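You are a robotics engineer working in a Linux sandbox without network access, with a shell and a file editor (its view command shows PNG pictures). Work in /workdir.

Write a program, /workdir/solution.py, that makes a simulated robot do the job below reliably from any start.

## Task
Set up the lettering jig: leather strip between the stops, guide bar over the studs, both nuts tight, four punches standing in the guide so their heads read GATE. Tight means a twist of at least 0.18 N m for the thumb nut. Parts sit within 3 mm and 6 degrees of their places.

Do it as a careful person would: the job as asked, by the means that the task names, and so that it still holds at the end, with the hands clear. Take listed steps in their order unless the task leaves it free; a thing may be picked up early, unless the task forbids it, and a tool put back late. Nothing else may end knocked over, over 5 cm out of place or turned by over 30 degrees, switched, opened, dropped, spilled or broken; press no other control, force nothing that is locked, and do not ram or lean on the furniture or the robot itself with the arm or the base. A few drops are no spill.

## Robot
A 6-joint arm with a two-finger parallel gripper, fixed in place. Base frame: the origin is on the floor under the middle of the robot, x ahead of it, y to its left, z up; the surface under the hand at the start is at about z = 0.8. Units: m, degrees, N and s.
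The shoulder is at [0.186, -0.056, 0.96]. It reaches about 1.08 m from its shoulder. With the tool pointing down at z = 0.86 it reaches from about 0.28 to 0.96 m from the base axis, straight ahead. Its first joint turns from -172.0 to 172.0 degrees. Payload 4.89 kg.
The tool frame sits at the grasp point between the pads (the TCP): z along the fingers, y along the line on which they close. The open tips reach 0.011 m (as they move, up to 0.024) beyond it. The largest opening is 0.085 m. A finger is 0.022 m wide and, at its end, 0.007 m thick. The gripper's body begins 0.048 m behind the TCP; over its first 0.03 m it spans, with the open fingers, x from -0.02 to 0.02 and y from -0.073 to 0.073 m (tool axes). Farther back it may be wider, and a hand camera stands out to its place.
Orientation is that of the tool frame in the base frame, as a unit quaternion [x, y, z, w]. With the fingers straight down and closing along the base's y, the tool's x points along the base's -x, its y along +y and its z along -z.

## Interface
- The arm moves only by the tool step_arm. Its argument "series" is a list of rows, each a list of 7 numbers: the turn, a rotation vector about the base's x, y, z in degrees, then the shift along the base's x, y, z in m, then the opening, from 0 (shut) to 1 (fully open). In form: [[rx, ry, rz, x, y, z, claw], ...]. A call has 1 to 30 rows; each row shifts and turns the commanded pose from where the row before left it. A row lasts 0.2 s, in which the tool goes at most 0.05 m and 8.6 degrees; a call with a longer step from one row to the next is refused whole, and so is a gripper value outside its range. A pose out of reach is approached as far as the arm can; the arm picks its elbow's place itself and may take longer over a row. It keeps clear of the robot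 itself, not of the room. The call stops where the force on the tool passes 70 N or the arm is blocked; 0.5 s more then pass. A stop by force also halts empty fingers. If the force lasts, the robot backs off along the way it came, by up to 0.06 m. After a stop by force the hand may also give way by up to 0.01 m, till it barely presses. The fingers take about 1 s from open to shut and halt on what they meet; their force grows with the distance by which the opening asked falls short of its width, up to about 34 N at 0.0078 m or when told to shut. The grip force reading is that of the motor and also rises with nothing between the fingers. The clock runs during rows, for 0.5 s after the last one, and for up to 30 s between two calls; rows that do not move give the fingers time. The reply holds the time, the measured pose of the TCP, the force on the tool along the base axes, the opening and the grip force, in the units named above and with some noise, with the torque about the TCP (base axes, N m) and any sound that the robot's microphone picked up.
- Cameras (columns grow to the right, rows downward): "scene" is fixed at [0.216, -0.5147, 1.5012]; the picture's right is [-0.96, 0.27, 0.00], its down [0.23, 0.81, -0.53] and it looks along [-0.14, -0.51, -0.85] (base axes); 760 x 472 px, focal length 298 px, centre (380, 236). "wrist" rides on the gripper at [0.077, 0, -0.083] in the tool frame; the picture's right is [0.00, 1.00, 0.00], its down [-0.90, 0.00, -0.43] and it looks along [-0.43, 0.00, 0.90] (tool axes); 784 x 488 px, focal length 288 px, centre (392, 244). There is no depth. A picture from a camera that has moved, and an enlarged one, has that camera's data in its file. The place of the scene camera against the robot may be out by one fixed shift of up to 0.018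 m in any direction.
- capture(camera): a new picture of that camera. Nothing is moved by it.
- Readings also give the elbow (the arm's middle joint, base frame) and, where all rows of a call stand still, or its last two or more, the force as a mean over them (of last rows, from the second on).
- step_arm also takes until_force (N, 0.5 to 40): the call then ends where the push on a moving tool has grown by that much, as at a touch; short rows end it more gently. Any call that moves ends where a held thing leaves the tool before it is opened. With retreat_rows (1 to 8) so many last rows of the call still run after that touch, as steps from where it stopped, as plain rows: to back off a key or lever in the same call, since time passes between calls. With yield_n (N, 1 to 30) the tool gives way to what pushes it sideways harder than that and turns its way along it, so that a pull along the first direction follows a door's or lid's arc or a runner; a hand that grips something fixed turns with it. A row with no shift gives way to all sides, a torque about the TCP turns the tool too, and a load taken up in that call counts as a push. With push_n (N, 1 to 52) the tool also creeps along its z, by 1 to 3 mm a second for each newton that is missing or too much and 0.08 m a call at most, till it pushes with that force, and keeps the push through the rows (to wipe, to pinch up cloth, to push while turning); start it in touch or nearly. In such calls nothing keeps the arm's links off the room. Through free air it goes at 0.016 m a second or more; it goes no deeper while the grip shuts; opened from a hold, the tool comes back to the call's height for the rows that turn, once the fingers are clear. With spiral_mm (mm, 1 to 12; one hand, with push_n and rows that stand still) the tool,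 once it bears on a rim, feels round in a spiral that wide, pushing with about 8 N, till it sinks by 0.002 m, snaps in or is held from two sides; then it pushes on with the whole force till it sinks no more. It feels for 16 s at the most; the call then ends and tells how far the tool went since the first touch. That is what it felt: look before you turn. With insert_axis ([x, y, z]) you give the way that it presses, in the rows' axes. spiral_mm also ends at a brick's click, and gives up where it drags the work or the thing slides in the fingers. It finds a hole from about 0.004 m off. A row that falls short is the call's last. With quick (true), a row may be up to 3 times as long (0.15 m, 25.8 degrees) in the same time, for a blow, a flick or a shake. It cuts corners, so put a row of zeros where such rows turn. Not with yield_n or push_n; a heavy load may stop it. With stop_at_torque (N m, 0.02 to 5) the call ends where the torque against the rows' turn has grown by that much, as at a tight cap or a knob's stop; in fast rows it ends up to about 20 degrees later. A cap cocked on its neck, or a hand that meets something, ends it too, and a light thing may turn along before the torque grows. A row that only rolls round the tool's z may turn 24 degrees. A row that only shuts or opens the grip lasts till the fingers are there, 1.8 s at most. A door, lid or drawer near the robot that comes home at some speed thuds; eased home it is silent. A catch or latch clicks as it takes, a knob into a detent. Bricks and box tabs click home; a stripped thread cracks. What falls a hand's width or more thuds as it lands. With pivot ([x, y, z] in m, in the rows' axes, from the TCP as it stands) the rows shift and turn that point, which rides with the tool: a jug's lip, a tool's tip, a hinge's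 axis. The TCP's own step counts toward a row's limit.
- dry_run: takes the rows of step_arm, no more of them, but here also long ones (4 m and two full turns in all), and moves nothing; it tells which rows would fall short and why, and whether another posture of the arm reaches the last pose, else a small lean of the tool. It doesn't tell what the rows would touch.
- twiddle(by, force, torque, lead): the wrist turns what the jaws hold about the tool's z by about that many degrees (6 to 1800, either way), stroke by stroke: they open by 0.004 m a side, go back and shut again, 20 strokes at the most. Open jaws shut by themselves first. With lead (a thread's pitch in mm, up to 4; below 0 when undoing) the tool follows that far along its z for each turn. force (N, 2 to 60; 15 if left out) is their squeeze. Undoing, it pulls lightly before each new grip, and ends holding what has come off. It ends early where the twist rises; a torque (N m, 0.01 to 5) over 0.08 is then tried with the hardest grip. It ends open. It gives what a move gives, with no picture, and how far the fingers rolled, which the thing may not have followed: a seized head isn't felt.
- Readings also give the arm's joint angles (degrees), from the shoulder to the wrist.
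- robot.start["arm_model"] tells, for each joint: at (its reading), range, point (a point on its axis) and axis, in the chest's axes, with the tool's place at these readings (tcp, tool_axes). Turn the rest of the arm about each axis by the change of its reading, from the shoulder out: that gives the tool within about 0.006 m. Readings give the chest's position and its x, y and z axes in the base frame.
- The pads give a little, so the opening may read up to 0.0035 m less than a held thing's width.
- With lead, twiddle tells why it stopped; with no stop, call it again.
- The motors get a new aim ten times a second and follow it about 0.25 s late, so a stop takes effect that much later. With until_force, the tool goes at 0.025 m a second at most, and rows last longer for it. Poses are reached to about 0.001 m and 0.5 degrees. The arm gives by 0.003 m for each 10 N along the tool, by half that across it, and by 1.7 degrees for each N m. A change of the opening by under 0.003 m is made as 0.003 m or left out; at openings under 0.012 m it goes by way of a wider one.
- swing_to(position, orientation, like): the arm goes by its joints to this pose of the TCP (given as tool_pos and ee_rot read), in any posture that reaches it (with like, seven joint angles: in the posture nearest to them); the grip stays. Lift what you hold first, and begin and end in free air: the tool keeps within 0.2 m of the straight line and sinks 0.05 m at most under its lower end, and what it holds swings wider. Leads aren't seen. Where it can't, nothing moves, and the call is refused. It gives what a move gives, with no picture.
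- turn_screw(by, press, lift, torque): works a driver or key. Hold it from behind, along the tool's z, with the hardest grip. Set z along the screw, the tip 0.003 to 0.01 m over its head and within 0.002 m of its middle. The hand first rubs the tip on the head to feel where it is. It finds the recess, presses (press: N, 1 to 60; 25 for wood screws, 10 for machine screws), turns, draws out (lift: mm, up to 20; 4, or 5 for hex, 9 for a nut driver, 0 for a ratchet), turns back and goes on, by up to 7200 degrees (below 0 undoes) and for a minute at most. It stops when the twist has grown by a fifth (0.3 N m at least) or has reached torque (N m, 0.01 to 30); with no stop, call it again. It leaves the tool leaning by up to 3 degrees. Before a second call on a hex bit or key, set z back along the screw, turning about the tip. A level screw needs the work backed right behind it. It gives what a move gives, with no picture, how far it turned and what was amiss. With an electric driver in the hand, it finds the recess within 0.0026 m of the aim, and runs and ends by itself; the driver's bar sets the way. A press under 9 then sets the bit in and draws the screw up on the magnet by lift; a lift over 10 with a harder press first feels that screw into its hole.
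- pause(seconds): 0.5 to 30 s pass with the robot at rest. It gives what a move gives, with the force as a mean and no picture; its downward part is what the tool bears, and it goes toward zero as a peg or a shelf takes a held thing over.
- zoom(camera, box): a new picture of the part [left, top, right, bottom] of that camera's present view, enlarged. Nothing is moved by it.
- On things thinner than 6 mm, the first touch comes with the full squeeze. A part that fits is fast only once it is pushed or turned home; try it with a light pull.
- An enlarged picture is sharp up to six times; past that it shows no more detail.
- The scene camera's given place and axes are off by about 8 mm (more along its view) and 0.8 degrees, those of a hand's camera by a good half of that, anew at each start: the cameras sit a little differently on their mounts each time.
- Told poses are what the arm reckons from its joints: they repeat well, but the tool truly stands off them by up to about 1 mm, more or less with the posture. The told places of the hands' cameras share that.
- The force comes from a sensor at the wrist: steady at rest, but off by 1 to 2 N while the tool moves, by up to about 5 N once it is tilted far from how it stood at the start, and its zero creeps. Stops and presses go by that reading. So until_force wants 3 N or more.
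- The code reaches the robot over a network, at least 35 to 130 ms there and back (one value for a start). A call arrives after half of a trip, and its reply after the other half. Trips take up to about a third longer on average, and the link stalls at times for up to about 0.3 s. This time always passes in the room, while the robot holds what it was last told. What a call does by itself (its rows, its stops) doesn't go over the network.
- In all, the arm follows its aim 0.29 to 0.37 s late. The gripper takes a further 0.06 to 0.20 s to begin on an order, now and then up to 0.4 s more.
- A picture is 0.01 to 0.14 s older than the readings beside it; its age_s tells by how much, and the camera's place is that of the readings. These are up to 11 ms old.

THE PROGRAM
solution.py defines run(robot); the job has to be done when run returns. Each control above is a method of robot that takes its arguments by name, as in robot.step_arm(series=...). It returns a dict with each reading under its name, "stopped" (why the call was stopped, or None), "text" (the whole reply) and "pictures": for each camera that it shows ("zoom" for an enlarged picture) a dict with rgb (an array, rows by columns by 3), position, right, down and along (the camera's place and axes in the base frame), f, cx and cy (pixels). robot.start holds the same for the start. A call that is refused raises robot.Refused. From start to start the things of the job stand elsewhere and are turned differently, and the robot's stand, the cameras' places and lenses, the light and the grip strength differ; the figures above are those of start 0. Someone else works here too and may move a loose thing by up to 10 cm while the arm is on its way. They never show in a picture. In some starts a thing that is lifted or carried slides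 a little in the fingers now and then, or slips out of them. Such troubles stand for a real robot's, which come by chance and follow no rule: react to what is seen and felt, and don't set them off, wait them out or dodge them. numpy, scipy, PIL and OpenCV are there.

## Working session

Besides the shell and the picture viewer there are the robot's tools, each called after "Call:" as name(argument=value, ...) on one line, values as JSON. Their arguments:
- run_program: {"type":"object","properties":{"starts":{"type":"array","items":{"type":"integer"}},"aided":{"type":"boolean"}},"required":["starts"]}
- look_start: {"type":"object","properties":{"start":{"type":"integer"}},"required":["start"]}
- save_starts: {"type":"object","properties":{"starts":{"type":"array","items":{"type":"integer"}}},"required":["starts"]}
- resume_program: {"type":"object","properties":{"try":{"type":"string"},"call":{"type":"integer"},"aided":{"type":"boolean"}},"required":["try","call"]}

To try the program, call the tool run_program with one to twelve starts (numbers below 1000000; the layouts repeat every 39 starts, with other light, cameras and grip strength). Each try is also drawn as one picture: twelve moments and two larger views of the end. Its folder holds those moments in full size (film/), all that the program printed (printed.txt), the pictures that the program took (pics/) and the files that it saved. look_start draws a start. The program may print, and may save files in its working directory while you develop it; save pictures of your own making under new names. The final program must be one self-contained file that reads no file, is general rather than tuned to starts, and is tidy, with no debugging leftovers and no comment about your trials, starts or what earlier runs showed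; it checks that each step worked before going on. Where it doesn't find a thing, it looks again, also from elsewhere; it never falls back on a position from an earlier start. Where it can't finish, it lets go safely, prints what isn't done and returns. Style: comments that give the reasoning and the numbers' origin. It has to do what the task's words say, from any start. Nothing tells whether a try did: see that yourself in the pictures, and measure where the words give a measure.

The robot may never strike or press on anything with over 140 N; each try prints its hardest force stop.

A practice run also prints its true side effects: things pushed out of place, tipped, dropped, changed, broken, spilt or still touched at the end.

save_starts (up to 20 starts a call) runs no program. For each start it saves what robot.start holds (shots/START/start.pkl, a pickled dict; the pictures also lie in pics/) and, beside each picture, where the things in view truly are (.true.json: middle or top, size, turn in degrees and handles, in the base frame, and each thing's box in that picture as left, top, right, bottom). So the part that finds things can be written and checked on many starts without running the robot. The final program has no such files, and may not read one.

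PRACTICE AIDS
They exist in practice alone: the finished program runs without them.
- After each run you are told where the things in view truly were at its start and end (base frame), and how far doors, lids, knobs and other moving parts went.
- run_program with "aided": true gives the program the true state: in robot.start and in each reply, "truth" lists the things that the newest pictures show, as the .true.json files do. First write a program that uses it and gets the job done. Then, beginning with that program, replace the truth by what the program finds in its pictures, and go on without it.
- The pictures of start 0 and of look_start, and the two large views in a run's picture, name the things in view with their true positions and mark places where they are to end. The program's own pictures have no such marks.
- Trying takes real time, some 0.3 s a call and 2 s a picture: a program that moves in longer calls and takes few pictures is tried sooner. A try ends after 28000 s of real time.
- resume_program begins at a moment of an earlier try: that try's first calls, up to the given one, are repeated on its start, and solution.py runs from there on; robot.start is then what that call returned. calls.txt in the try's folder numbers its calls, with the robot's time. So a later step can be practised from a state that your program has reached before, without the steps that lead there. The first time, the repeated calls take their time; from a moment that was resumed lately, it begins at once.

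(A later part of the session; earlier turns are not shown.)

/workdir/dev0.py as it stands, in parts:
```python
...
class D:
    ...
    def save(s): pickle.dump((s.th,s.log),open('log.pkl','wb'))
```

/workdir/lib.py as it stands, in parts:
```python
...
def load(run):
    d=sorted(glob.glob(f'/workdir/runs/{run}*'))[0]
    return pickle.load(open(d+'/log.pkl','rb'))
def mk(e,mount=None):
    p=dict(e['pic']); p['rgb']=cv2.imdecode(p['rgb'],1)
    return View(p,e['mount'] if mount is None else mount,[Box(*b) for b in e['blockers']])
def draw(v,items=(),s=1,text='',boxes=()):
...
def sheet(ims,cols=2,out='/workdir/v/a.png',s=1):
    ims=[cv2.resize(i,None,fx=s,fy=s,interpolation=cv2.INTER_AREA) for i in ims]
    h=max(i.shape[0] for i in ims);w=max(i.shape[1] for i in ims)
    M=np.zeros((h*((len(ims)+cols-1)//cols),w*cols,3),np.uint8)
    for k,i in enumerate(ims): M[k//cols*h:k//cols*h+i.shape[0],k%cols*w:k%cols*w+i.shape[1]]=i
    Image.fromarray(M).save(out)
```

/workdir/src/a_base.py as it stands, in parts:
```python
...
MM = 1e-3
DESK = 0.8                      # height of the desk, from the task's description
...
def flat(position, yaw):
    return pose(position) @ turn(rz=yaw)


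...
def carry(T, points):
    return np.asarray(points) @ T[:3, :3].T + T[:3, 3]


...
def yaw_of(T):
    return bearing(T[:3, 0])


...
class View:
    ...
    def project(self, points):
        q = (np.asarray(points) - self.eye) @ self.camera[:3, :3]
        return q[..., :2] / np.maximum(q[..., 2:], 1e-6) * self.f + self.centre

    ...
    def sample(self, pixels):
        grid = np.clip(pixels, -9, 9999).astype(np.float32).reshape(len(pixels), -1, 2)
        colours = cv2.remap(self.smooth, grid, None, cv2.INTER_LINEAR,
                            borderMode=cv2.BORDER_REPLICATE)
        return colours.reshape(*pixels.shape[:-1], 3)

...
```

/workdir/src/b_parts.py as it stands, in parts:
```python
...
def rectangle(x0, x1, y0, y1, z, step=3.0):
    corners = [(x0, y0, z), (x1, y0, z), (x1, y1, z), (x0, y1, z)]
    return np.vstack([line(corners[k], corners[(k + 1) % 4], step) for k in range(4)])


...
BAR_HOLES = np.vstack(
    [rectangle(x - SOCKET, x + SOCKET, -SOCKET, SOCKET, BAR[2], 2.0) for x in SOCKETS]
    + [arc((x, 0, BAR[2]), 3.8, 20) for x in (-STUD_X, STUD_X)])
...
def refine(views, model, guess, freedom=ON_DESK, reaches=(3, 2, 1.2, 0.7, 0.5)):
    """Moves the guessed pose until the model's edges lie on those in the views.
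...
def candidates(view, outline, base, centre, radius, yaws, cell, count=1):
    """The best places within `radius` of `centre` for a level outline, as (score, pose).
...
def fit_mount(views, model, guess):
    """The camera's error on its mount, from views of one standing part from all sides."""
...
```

Call:
run_program(starts=[9], aided=true)

```text
start 9: the program ran to its end; ended at 332 s after 93 calls; force stops 0; side effects: none; picture: runs/008_start9/film.png
truly, at the start (base frame, m): lettering jig middle [0.504, -0.576, 0.826], turned 167.0 degrees; leather strip middle [0.382, -0.439, 0.812], turned -125.0 degrees; guide bar middle [0.571, -0.455, 0.809], turned -51.0 degrees; letter punch middle [0.671, -0.623, 0.835], turned 164.0 degrees; letter punch middle [0.685, -0.577, 0.835], turned 164.0 degrees; letter punch middle [0.717, -0.637, 0.835], turned 164.0 degrees; letter punch middle [0.731, -0.59, 0.835], turned 164.0 degrees; thumb nut middle [0.352, -0.594, 0.808], turned 86.0 degrees; thumb nut middle [0.291, -0.445, 0.808], turned -44.0 degrees; badge blank middle [0.171, -0.637, 0.803], turned 167.0 degrees; badge blank middle [0.103, -0.622, 0.803], turned 167.0 degrees; badge blank middle [0.239, -0.653, 0.803], turned 167.0 degrees; booklet middle [-0.018, -0.614, 0.802], turned 167.0 degrees; leather key fob middle [0.295, -0.769, 0.802], turned 167.0 degrees; wooden rest middle [0.382, -0.439, 0.805], turned -125.0 degrees; leather key fob middle [0.353, -0.782, 0.802], turned 167.0 degrees
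truly, at the end (base frame, m): lettering jig middle [0.504, -0.576, 0.826], turned 167.0 degrees; leather strip middle [0.504, -0.577, 0.817], turned -13.0 degrees; guide bar middle [0.503, -0.576, 0.832], turned -13.0 degrees; letter punch middle [0.541, -0.585, 0.849], turned 167.0 degrees; letter punch middle [0.717, -0.637, 0.835], turned 164.0 degrees; letter punch middle [0.731, -0.59, 0.835], turned 164.0 degrees; thumb nut middle [0.4, -0.677, 0.808], turned 72.0 degrees; thumb nut middle [0.432, -0.559, 0.843], turned -135.0 degrees; punch rack middle [0.701, -0.607, 0.81], turned 164.0 degrees; pencil middle [0.504, -0.817, 0.895], turned -13.0 degrees; pencil middle [0.548, -0.827, 0.895], turned -13.0 degrees; pencil middle [0.592, -0.837, 0.895], turned -13.0 degrees; wooden rest middle [0.382, -0.439, 0.805], turned -125.0 degrees; pencil stand middle [0.548, -0.827, 0.825], turned 167.0 degrees; leather key fob middle [0.412, -0.796, 0.802], turned 167.0 degrees; leather key fob middle [0.353, -0.782, 0.802], turned 167.0 degrees
topped: the jaws are shut, and hold nothing | 
    nut 21 [575.4 -592.0 852.5 yaw 0.00 tilt 0.00] 0.4375
NUT
  loc 22 0.88 [291.6 -444.6 800.0 yaw 100.51 tilt 0.00] 0.96 106
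   at [292.3 -444.5 828.5 yaw 101.45 tilt 179.51] w 40.0 [0.6 0.2 0.7] [-0.02, 0.07, 0.05]  102.9
   shut [292.2 -444.5 828.6 yaw 101.45 tilt 179.51] w 27.3 [0.4 0.5 1. ] [-0.07, 0.08, 0.06]  104.4
  held 23 [ -0.48   0.05  -0.01  -0.08  -0.52 -28.6 ] 0.96
   hover [431.4 -559.5 889.3 yaw 111.76 tilt 179.27] w 27.3 [ 0.9  0.3 -0.1] [-0.05, 0.13, 0.04]  108.1
  held 24 [ -0.54   0.2   -0.01  -0.13  -0.41 -28.29] 1.0
  err [ 0.19 -0.14 -0.04 -1.08  0.24 -0.01]
   down [431.5 -559.9 871.6 yaw 111.60 tilt 179.35] w 26.0 [0.3 0.1 0.7] [0.0, -0.02, 0.01] stopped in row 10: the force on the tool 112.0
  rel [ 0.1   0.08 -0.12 -1.17 -0.06 -9.69]
   tw [431.0 -559.2 868.7 yaw -38.43 tilt 179.20] w 39.2 [0.7 0.5 0.3] [-0.05, 0.09, 0.04]  178.8
     ['mean force', 'fingers rolled', 'strokes'] None 150.7
0]]
fingers rolled: 1050.0
strokes: 7 | 
    nut 26 [431.1 -559.1 839.7 yaw 0.00 tilt 0.00] 0.9245283018867925
   tw [431.1 -559.4 866.4 yaw -38.06 tilt 179.05] w 39.2 [ 0.5 -0.2  0.7] [0.01, 0.1, 0.03]  241.4
     ['mean force', 'fingers rolled', 'strokes'] None 150.0
0]]
fingers rolled: 900.0
strokes: 6 | 
    nut 27 [431.2 -559.0 837.5 yaw 0.00 tilt 0.00] 0.8962264150943396
   tw [431.0 -559.8 865.1 yaw 94.46 tilt 178.66] w 40.0 [-0.1  0.3  0.3] [-0.03, -0.03, 0.03] the twist at the wrist rose to the torqu 310.1
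     ['mean force', 'fingers rolled', 'strokes'] the twist at the wrist rose to the torque asked for 17.3
0]]
fingers rolled: 594.0
strokes: 7
stopped: the twist at the wrist rose to the torque asked for | 
    nut 28 [431.3 -558.7 835.2 yaw 0.00 tilt 0.00] 0.9245283018867925
PUNCH
  loc 29 0.93 [671.5 -623.2 805.0 yaw 164.12 tilt 0.00] 0.46 56
   at [672.4 -622.8 862.0 yaw 164.26 tilt 180.00] w 26.0 [0.1 0.3 0.8] [-0.01, -0.01, 0.03]  318.8
   shut [672.3 -622.9 862.1 yaw 164.26 tilt 179.89] w 14.1 [-0.2  0.   1. ] [-0.03, -0.03, 0.02]  320.1
  held 30 [ -0.11  -0.01   0.82   1.33   0.15 -57.1 ] 0.78
   hover [542.6 -585.2 899.8 yaw 166.45 tilt 179.64] w 14.1 [-2.9  1.4  3.7] [0.08, 0.08, 0.04]  325.2
  held 32 [ -0.13  -0.29   0.81  -0.51  -0.15 -59.24] 0.96
  err [ 0.06  0.46 -0.33  0.66 -0.25  0.7 ]
   down [542.1 -585.2 888.1 yaw 166.56 tilt 179.89] w 14.1 [-2.6  0.7  0.7] [0.03, 0.23, 0.14] stopped in row 7: the force on the tool  328.6
  rel [ 0.   -0.    0.44  0.91  0.52 12.  ]
```

```bash
cd /workdir; cat runs/008*/printed.txt | cut -c1-400
```

```text
  loc 0 0.96 [570.1 -455.8 799.7 yaw -51.68 tilt 0.53] 0.98 380
  loc 1 0.98 [571.5 -453.3 800.8 yaw -51.80 tilt 0.20] 0.98 364
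  loc 2 0.97 [572.2 -455.2 800.3 yaw -51.86 tilt 0.22] 0.96 364
  loc 3 0.97 [568.6 -454.2 800.2 yaw -51.71 tilt 0.33] 0.98 364
[-0.21  0.17 -0.31 -0.13 -2.42 -0.23] 0.10454458671476916
  loc 4 0.87 [503.2 -575.5 800.0 yaw 167.05 tilt 0.00] 0.97 320
STRIP
  loc 5 0.8 [382.0 -438.5 810.0 yaw 54.97 tilt 0.00] 0.97 175
   at [381.8 -438.2 832.9 yaw 54.77 tilt 180.00] w 43.1 [0.5 0.3 0.2] [-0.04, 0.07, 0.01]  33.9
   shut [381.8 -438.2 833.0 yaw 54.77 tilt 180.00] w 30.8 [0.2 0.  0.1] [-0.01, 0.04, 0.0]  35.6
  held 6 [ -0.     0.     0.17  -0.24  -0.14 -23.  ] 0.97
   hover [502.1 -575.9 848.5 yaw 166.67 tilt 179.89] w 30.8 [0.6 1.  0.3] [-0.12, 0.07, 0.01]  41.1
  held 7 [  0.02   0.1    0.11  -0.28  -0.44 -22.43] 0.83
  err [ 0.13 -0.11  0.26  0.92 -0.49  0.84]
   down [502.0 -576.1 838.9 yaw 166.67 tilt 179.89] w 30.8 [ 0.2 -0.3  1. ] [0.03, 0.03, 0.02] stopped in row 5: the force on the tool  44.0
  rel [ 0.13  0.11 -0.26  0.78  0.52  1.46]
  loc 8 0.97 [503.1 -575.8 815.0 yaw 166.78 tilt 0.00] 0.85 177
[ 0.    0.   -0.27  0.08  0.39  0.  ]
BAR
  loc 9 0.98 [570.2 -454.3 800.0 yaw 128.60 tilt 0.00] 0.94 292
   at [570.3 -454.7 827.3 yaw 129.07 tilt 179.74] w 42.0 [0.4 0.  0.7] [0.02, 0.07, 0.05]  53.2
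   shut [570.3 -454.7 827.3 yaw 128.92 tilt 179.74] w 29.9 [ 0.2 -0.1  0.2] [-0.08, -0.06, 0.02]  54.5
  held 10 [  0.     0.26   0.04   0.64  -0.43 -27.3 ] 0.89
   hover [503.7 -576.2 887.9 yaw 166.79 tilt 179.42] w 29.9 [ 0.2  0.5 -1.4] [-0.06, 0.01, 0.02]  58.0
  held 11 [  0.02   0.46   0.1    0.32  -0.34 -27.12] 0.88
  err [-0.15  0.14  0.16 -0.05 -0.18 -0.18]
   down [503.7 -576.5 846.2 yaw 166.90 tilt 179.74] w 29.9 [-0.1  0.6 -0.1] [-0.05, 0.0, 0.03] stopped in row 22: the force on the tool 64.3
  rel [-0.07  0.22 -0.05 -0.25  0.54  0.08]
  loc 12 0.91 [503.8 -576.0 819.0 yaw 166.94 tilt 0.00] 0.88 292
[ 0.    0.   -0.11 -0.64  0.46  0.  ]
NUT
  loc 13 0.84 [351.5 -593.6 800.0 yaw 101.17 tilt 0.00] 0.97 106
   at [351.9 -593.7 828.3 yaw 104.29 tilt 179.77] w 39.2 [0.5 0.2 0.7] [0.01, 0.07, 0.03]  73.7
   shut [351.9 -593.7 828.4 yaw 104.29 tilt 179.77] w 26.0 [0.6 0.1 0.8] [0.02, 0.09, 0.03]  75.2
  held 14 [ -0.14   0.18  -0.15  -0.51   0.12 -28.4 ] 1.0
   hover [475.0 -592.6 949.3 yaw 113.41 tilt 179.64] w 0.0 [0.7 0.7 0.2] [-0.09, 0.1, 0.03] stopped in row 8: the held thing left th 77.6
  held 15 [ -0.14   0.18  -0.15  -0.51   0.12 -28.4 ] 0.0
  err [-0.13  0.08  0.14  0.49  0.87 -0.3 ]
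   down [575.3 -591.0 877.2 yaw 120.92 tilt 179.74] w 0.0 [0.2 0.6 1.2] [-0.09, 0.02, 0.02] stopped in row 7: the force on the tool  81.7
  rel [-0.28 -0.03 -0.14  0.51 -0.43 -4.2 ]
   tw [575.4 -591.0 877.2 yaw 120.92 tilt 179.74] w 0.0 [0.1 0.7 0.8] [-0.09, 0.01, 0.03] the jaws are shut, and hold nothing 84.1
     ['mean force', 'fingers rolled', 'strokes'] the jaws are shut, and hold nothing 0.3
0]]
fingers rolled: 0.0
strokes: 0
stopped: the jaws are shut, and hold nothing | 
    nut 17 [575.4 -592.1 852.5 yaw 0.00 tilt 0.00] 0.3125
   tw [575.3 -591.0 877.2 yaw 120.92 tilt 179.74] w 0.0 [0.2 0.6 0.7] [-0.07, 0.03, 0.03] the jaws are shut, and hold nothing 86.5
     ['mean force', 'fingers rolled', 'strokes'] the jaws are shut, and hold nothing 0.3
0]]
fingers rolled: 0.0
strokes: 0
stopped: the jaws are shut, and hold nothing | 
    nut 18 [575.4 -592.0 852.5 yaw 0.00 tilt 0.00] 0.3125
   tw [575.3 -591.0 877.2 yaw 120.92 tilt 179.74] w 0.0 [0.4 0.7 0.6] [-0.08, 0.06, 0.03] the jaws are shut, and hold nothing 89.0
     ['mean force', 'fingers rolled', 'strokes'] the jaws are shut, and hold nothing 0.3
0]]
fingers rolled: 0.0
strokes: 0
stopped: the jaws are shut, and hold nothing | 
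    nut 19 [575.4 -592.0 852.6 yaw 0.00 tilt 0.00] 0.375
   tw [575.4 -591.0 877.2 yaw 120.92 tilt 179.74] w 0.0 [0.3 0.6 0.7] [-0.06, 0.04, 0.03] the jaws are shut, and hold nothing 91.4
     ['mean force', 'fingers rolled', 'strokes'] the jaws are shut, and hold nothing 0.3
0]]
fingers rolled: 0.0
strokes: 0
stopped: the jaws are shut, and hold nothing | 
    nut 20 [575.4 -592.0 852.6 yaw 0.00 tilt 0.00] 0.375
   tw [575.3 -591.0 877.2 yaw 120.92 tilt 179.74] w 0.0 [0.2 0.7 0.7] [-0.09, 0.02, 0.03] the jaws are shut, and hold nothing 93.8
     ['mean force', 'fingers rolled', 'strokes'] the jaws are shut, and hold nothing 0.3
0]]
fingers rolled: 0.0
strokes: 0
stopped: the jaws are shut, and hold nothing | 
    nut 21 [575.4 -592.0 852.5 yaw 0.00 tilt 0.00] 0.4375
NUT
  loc 22 0.88 [291.6 -444.6 800.0 yaw 100.51 tilt 0.00] 0.96 106
   at [292.3 -444.5 828.5 yaw 101.45 tilt 179.51] w 40.0 [0.6 0.2 0.7] [-0.02, 0.07, 0.05]  102.9
   shut [292.2 -444.5 828.6 yaw 101.45 tilt 179.51] w 27.3 [0.4 0.5 1. ] [-0.07, 0.08, 0.06]  104.4
  held 23 [ -0.48   0.05  -0.01  -0.08  -0.52 -28.6 ] 0.96
   hover [431.4 -559.5 889.3 yaw 111.76 tilt 179.27] w 27.3 [ 0.9  0.3 -0.1] [-0.05, 0.13, 0.04]  108.1
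  held 24 [ -0.54   0.2   -0.01  -0.13  -0.41 -28.29] 1.0
  err [ 0.19 -0.14 -0.04 -1.08  0.24 -0.01]
   down [431.5 -559.9 871.6 yaw 111.60 tilt 179.35] w 26.0 [0.3 0.1 0.7] [0.0, -0.02, 0.01] stopped in row 10: the force on the tool 112.0
  rel [ 0.1   0.08 -0.12 -1.17 -0.06 -9.69]
   tw [431.0 -559.2 868.7 yaw -38.43 tilt 179.20] w 39.2 [0.7 0.5 0.3] [-0.05, 0.09, 0.04]  178.8
     ['mean force', 'fingers rolled', 'strokes'] None 150.7
0]]
fingers rolled: 1050.0
strokes: 7 | 
    nut 26 [431.1 -559.1 839.7 yaw 0.00 tilt 0.00] 0.9245283018867925
   tw [431.1 -559.4 866.4 yaw -38.06 tilt 179.05] w 39.2 [ 0.5 -0.2  0.7] [0.01, 0.1, 0.03]  241.4
     ['mean force', 'fingers rolled', 'strokes'] None 150.0
0]]
fingers rolled: 900.0
strokes: 6 | 
    nut 27 [431.2 -559.0 837.5 yaw 0.00 tilt 0.00] 0.8962264150943396
   tw [431.0 -559.8 865.1 yaw 94.46 tilt 178.66] w 40.0 [-0.1  0.3  0.3] [-0.03, -0.03, 0.03] the twist at the wrist rose to the torqu 310.1
     ['mean force', 'fingers rolled', 'strokes'] the twist at the wrist rose to the torque asked for 17.3
0]]
fingers rolled: 594.0
strokes: 7
stopped: the twist at the wrist rose to the torque asked for | 
    nut 28 [431.3 -558.7 835.2 yaw 0.00 tilt 0.00] 0.9245283018867925
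PUNCH
  loc 29 0.93 [671.5 -623.2 805.0 yaw 164.12 tilt 0.00] 0.46 56
   at [672.4 -622.8 862.0 yaw 164.26 tilt 180.00] w 26.0 [0.1 0.3 0.8] [-0.01, -0.01, 0.03]  318.8
   shut [672.3 -622.9 862.1 yaw 164.26 tilt 179.89] w 14.1 [-0.2  0.   1. ] [-0.03, -0.03, 0.02]  320.1
  held 30 [ -0.11  -0.01   0.82   1.33   0.15 -57.1 ] 0.78
   hover [542.6 -585.2 899.8 yaw 166.45 tilt 179.64] w 14.1 [-2.9  1.4  3.7] [0.08, 0.08, 0.04]  325.2
  held 32 [ -0.13  -0.29   0.81  -0.51  -0.15 -59.24] 0.96
  err [ 0.06  0.46 -0.33  0.66 -0.25  0.7 ]
   down [542.1 -585.2 888.1 yaw 166.56 tilt 179.89] w 14.1 [-2.6  0.7  0.7] [0.03, 0.23, 0.14] stopped in row 7: the force on the tool  328.6
  rel [ 0.   -0.    0.44  0.91  0.52 12.  ]
```

```bash
cd /workdir; cat > show.py <<'E'
from lib import *
import sys
L,th=load(sys.argv[1]); s=float(sys.argv[2]); cols=int(sys.argv[3])
idx=[]
for a in sys.argv[4:]:
    idx+=list(range(int(a.split('-')[0]),int(a.split('-')[1])+1)) if '-' in a[1:] else [int(a)]
sheet([draw(mk(L[i]),text=f"{i} {L[i]['tag']}") for i in idx],cols,s=s)
E
python3 show.py 008 .66 3 7 11 24 25 28 29 30 31 32 33 34 35
```

```text
(no output)
```

View /workdir/v/a.png

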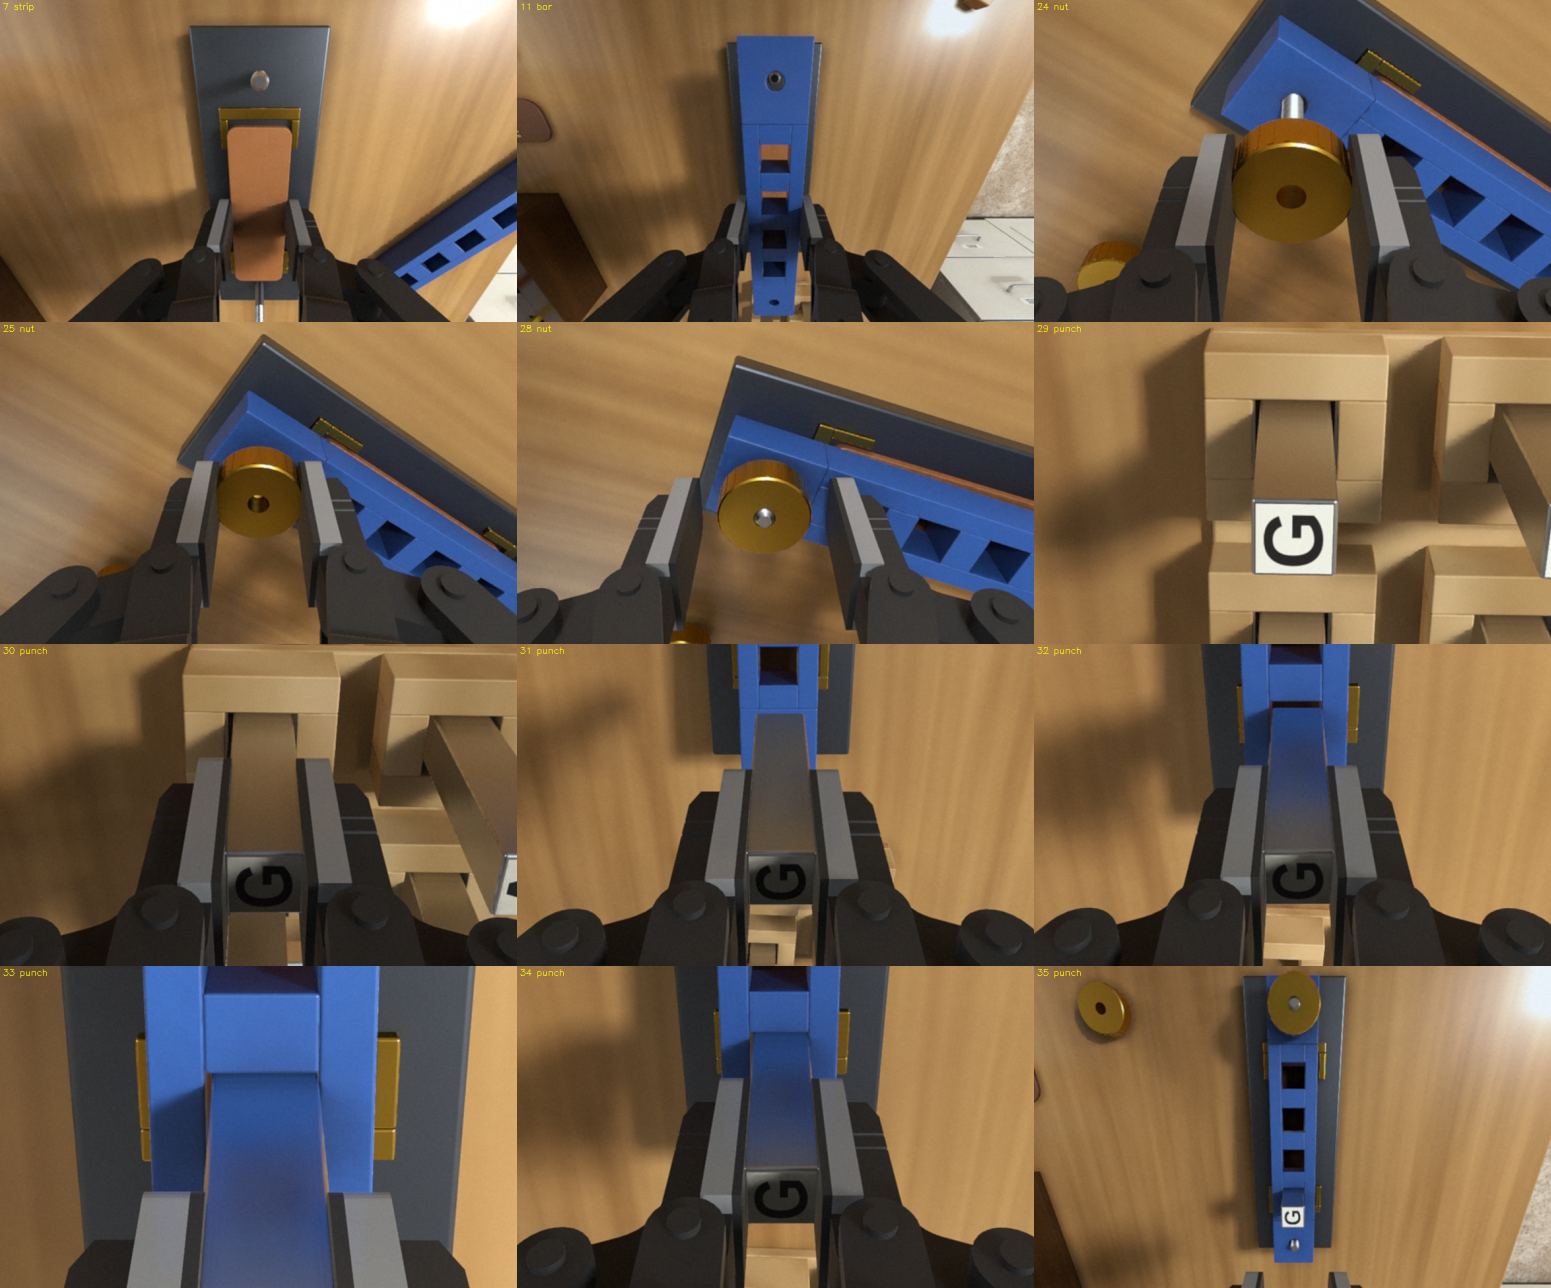

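```bash
cd /workdir; cat > t5.py <<'E'
from lib import *
ims=[];acc=[]
for s in (4,9,10,12,15,28):
    L,th=load(f'007_start{s}')
    get=lambda n:[t for t in th if t['name']==n]
    P=lambda t: flat((*t['centre'][:2],t['foot_top_z'][0]),t['yaw'])
    BT=np.vstack([rectangle(-90,90,-15,15,18),BAR_HOLES])
    V=[mk(e) for e in L if e['tag']=='cal']; B=P(get('guide bar')[0])
    for v in V:
        sc,T=candidates(v,BT,DESK,B[:3,3],.02,yaw_of(B)+np.arange(-4,4.1,1),.001)[0]
        v.alone=refine([v],bar_edges,T,(1,1,5,10,10,10)).pose
    m,T,e=fit_mount(V,bar_edges,B); pickle.dump(m,open(f'v/mount{s}.pkl','wb'))
    v=mk([e for e in L if e['tag']=='rack'][0],m); row=[]
    for t in get('letter punch'):
        G=P(t); out=rectangle(-6.6,6.6,-6.6,6.6,60,1)
        sc,T=candidates(v,out,G[2,3],G[:3,3],.004,yaw_of(G)+np.arange(-4,4.1,2),.0003)[0]
        T=refine([v],lambda e:out,T,reaches=(1,.6,.4)).pose
        g=np.linspace(-8,8,129);X,Y=np.meshgrid(g,-g)
        row.append(v.sample(v.project(carry(T,np.dstack([X,Y,0*X+60])*MM))))
    acc.append(row)
A=np.array(acc)
im=np.vstack([np.hstack(list(r)) for r in list(A[:2])+[A.mean(0)]]).astype(np.uint8)
im=cv2.resize(im,None,fx=2,fy=2); im[::32,::2]=(255,0,0); im[::2,::32]=(255,0,0)
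Image.fromarray(im).save('v/a.png')
print(A.mean(0)[1][20,:24,1].round())
E
python3 t5.py
```

```text
[107. 106. 105. 104. 103. 102. 102. 102. 103. 108. 114. 124. 136. 152. 169. 188. 206. 221. 229. 234. 235. 236. 236. 236.]
```

View /workdir/v/a.png

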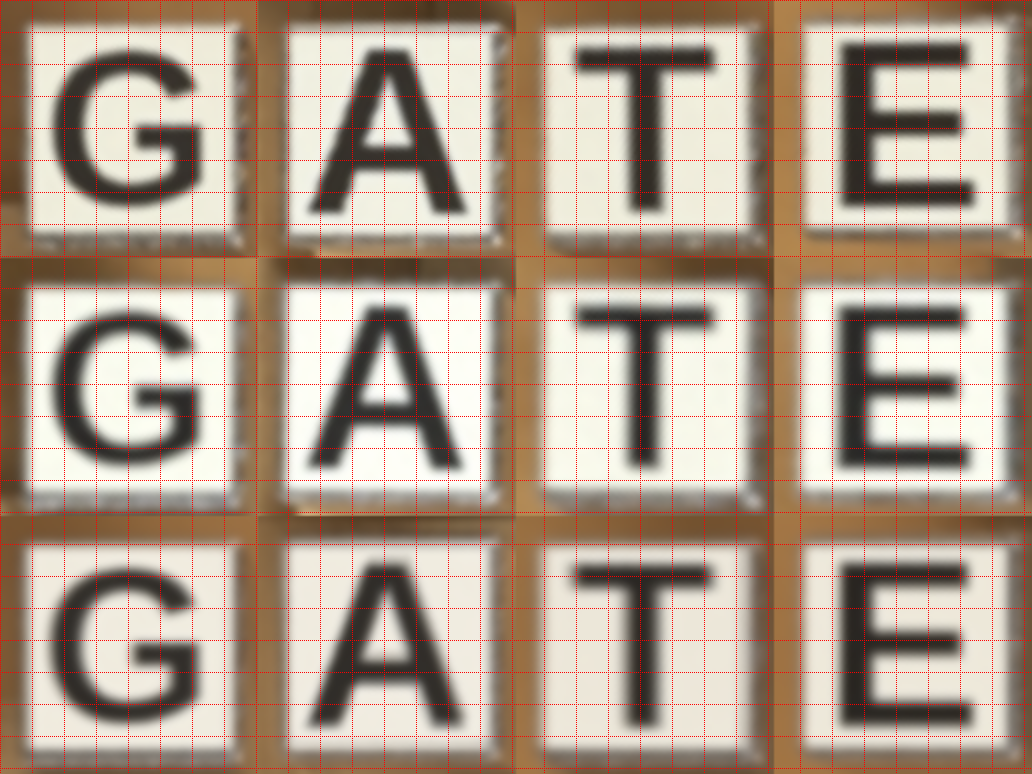

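```bash
cd /workdir && ls -la . src runs && cat src/a_base.py
```

```text
.:
total 136
drwxr-xr-x  8 agent agent  4096 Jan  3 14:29 .
drwxr-xr-x 22 root  root   4096 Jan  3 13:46 ..
-rw-r--r--  1 agent agent  1666 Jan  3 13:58 dev0.py
-rw-r--r--  1 agent agent  1667 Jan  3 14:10 exp1.py
-rw-r--r--  1 agent agent  6002 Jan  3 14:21 exp2.py
-rw-r--r--  1 agent agent  1845 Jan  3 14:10 lib.py
-rw-r--r--  1 agent agent   545 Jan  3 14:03 m2.py
-rw-r--r--  1 agent agent  7332 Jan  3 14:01 meas.py
-rw-r--r--  1 agent agent   554 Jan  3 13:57 mont.py
-rw-r--r--  1 agent agent   445 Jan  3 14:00 ortho.py
drwxr-xr-x  2 agent agent  4096 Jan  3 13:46 pics
drwxr-xr-x 13 agent agent  4096 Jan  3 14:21 runs
-rw-r--r--  1 agent agent   421 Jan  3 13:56 sheet.py
drwxr-xr-x 41 agent agent  4096 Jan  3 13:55 shots
-rw-r--r--  1 agent agent   295 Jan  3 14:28 show.py
-rw-r--r--  1 agent agent 30543 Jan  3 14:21 solution.py
drwxr-xr-x  2 agent agent  4096 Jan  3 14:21 src
drwxr-xr-x  3 agent agent  4096 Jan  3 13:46 start0
-rw-r--r--  1 agent agent  1152 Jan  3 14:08 t1.py
-rw-r--r--  1 agent agent  1810 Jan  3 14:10 t2.py
-rw-r--r--  1 agent agent   276 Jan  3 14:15 t3.py
-rw-r--r--  1 agent agent  1416 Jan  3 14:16 t4.py
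-rw-r--r--  1 agent agent  1283 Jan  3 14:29 t5.py
-rw-r--r--  1 agent agent   822 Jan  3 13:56 tab.py
drwxr-xr-x  2 agent agent  4096 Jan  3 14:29 v

runs:
total 52
drwxr-xr-x 13 agent agent 4096 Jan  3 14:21 .
drwxr-xr-x  8 agent agent 4096 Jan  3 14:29 ..
drwxr-xr-x  3 agent agent 4096 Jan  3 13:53 002_start1
drwxr-xr-x  4 agent agent 4096 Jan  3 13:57 004_start0
drwxr-xr-x  4 agent agent 4096 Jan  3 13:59 005_start0
drwxr-xr-x  4 agent agent 4096 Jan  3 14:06 006_start0
drwxr-xr-x  4 agent agent 4096 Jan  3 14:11 007_start10
drwxr-xr-x  4 agent agent 4096 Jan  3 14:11 007_start12
drwxr-xr-x  4 agent agent 4096 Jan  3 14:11 007_start15
drwxr-xr-x  4 agent agent 4096 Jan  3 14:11 007_start28
drwxr-xr-x  4 agent agent 4096 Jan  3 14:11 007_start4
drwxr-xr-x  4 agent agent 4096 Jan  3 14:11 007_start9
drwxr-xr-x  4 agent agent 4096 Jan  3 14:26 008_start9

src:
total 44
drwxr-xr-x 2 agent agent  4096 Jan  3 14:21 .
drwxr-xr-x 8 agent agent  4096 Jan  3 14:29 ..
-rw-r--r-- 1 agent agent  5442 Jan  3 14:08 a_base.py
-rw-r--r-- 1 agent agent 13481 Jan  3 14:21 b_parts.py
-rw-r--r-- 1 agent agent  4583 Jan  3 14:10 d_hand.py
-rw-r--r-- 1 agent agent  1035 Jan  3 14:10 z_dev.py
"""Sets up the lettering jig: strip, guide bar, two thumb nuts, punches reading GATE.

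Lengths are in metres, angles in degrees, poses are 4 x 4 matrices.
"""
import itertools
from collections import namedtuple

import cv2
import numpy as np
from scipy.spatial.transform import Rotation

MM = 1e-3
DESK = 0.8                      # height of the desk, from the task's description


# ---------------------------------------------------------------- geometry

def pose(position=(0, 0, 0), rotation=None):
    T = np.eye(4)
    T[:3, 3] = position
    if rotation is not None:
        T[:3, :3] = rotation
    return T


def turn(rx=0.0, ry=0.0, rz=0.0):
    return pose(rotation=Rotation.from_rotvec([rx, ry, rz], degrees=True).as_matrix())


def shift(x=0.0, y=0.0, z=0.0):
    return pose((x, y, z))


def flat(position, yaw):
    return pose(position) @ turn(rz=yaw)


def downward(position, yaw):
    """Tool pose with the fingers straight down and the camera's side towards yaw."""
    return flat(position, yaw) @ turn(rx=180)


def nudge(v):
    """Pose from a rotation vector (degrees) and a shift (mm)."""
    return pose(np.asarray(v[3:]) * MM) @ turn(*v[:3])


def inv(T):
    return np.linalg.inv(T)


def carry(T, points):
    return np.asarray(points) @ T[:3, :3].T + T[:3, 3]


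def unit(v):
    return v / np.linalg.norm(v, axis=-1, keepdims=True)


def wrap(angle, period=360.0):
    return (angle + period / 2) % period - period / 2


def bearing(v):
    return float(np.degrees(np.arctan2(v[1], v[0])))


def heading(yaw):
    return np.array([np.cos(np.radians(yaw)), np.sin(np.radians(yaw)), 0.0])


def yaw_of(T):
    return bearing(T[:3, 0])


def tilt_of(T):
    return float(np.degrees(np.arccos(np.clip(T[2, 2], -1, 1))))


def turn_between(A, B):
    """Rotation vector, about the base axes, that takes pose A to pose B."""
    return Rotation.from_matrix(B[:3, :3] @ A[:3, :3].T).as_rotvec(degrees=True)


def apart(A, B):
    """Distance between two poses, seen from above."""
    return float(np.linalg.norm(A[:2, 3] - B[:2, 3]))


Box = namedtuple("Box", "pose lo hi")


def box(lo, hi, at=np.eye(4)):
    """Box from two opposite corners in mm."""
    return Box(at, np.minimum(lo, hi) * MM, np.maximum(lo, hi) * MM)


def placed(T, boxes):
    return [Box(T @ b.pose, b.lo, b.hi) for b in boxes]


def hidden(eye, points, boxes):
    """Which points lie behind (or inside) any of the boxes, seen from the eye."""
    out = np.zeros(len(points), bool)
    for b in boxes:
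        to_box = inv(b.pose)
        start = carry(to_box, eye)
        ray = carry(to_box, points) - start
        ray[np.abs(ray) < 1e-9] = 1e-9
        # Shrunk a little, so that a box does not hide its own edges.
        t0, t1 = (b.lo + 0.3 * MM - start) / ray, (b.hi - 0.3 * MM - start) / ray
        enter, leave = np.minimum(t0, t1).max(1), np.maximum(t0, t1).min(1)
        out |= (enter < leave) & (enter < 1) & (leave > 0)
    return out


# ---------------------------------------------------------------- pictures

class View:
    """A picture with its camera. `mount` corrects the camera's told place."""

    def __init__(self, picture, mount=np.eye(4), blockers=()):
        axes = np.column_stack([picture["right"], picture["down"], picture["along"]])
        self.told = pose(picture["position"], Rotation.from_matrix(axes).as_matrix())
        self.camera = self.told @ mount
        self.f = float(picture["f"])
        # cx and cy count from the picture's corner, array indices from a pixel's middle.
        self.centre = np.array([picture["cx"], picture["cy"]]) - 0.5
        self.rgb = np.asarray(picture["rgb"], np.float32)
        self.smooth = cv2.GaussianBlur(self.rgb, (0, 0), 0.8)
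        self.size = np.array(self.rgb.shape[1::-1])
        self.blockers = list(blockers)

    @property
    def eye(self):
        return self.camera[:3, 3]

    def project(self, points):
        q = (np.asarray(points) - self.eye) @ self.camera[:3, :3]
        return q[..., :2] / np.maximum(q[..., 2:], 1e-6) * self.f + self.centre

    def onto(self, pixels, z):
        """Where the rays through these pixels meet the level z."""
        q = (np.asarray(pixels, float) - self.centre) / self.f
        ray = np.concatenate([q, np.ones_like(q[..., :1])], -1) @ self.camera[:3, :3].T
        return self.eye + ray * (z - self.eye[2]) / np.minimum(ray[..., 2:], -1e-6)

    def inside(self, pixels, margin=2):
        return ((pixels >= margin) & (pixels < self.size - margin)).all(-1)

    def sees(self, points):
        return self.inside(self.project(points)) & ~hidden(self.eye, points, self.blockers)

    def sample(self, pixels):
        grid = np.clip(pixels, -9, 9999).astype(np.float32).reshape(len(pixels), -1, 2)
        colours = cv2.remap(self.smooth, grid, None, cv2.INTER_LINEAR,
                            borderMode=cv2.BORDER_REPLICATE)
        return colours.reshape(*pixels.shape[:-1], 3)

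    def colours(self, points):
        """Colours at those of the points that are in sight."""
        points = points[self.sees(points)]
        return self.sample(self.project(points)) if len(points) else np.zeros((0, 3))

    def pixel_size(self, point):
        return float(np.linalg.norm(point - self.eye)) / self.f


def blueness(rgb):
    """Over 0.25 on the guide bar's paint, around 0 on grey and negative on wood."""
    return (rgb[..., 2] - np.maximum(rgb[..., 0], rgb[..., 1])) / (rgb[..., 2] + 20)
```

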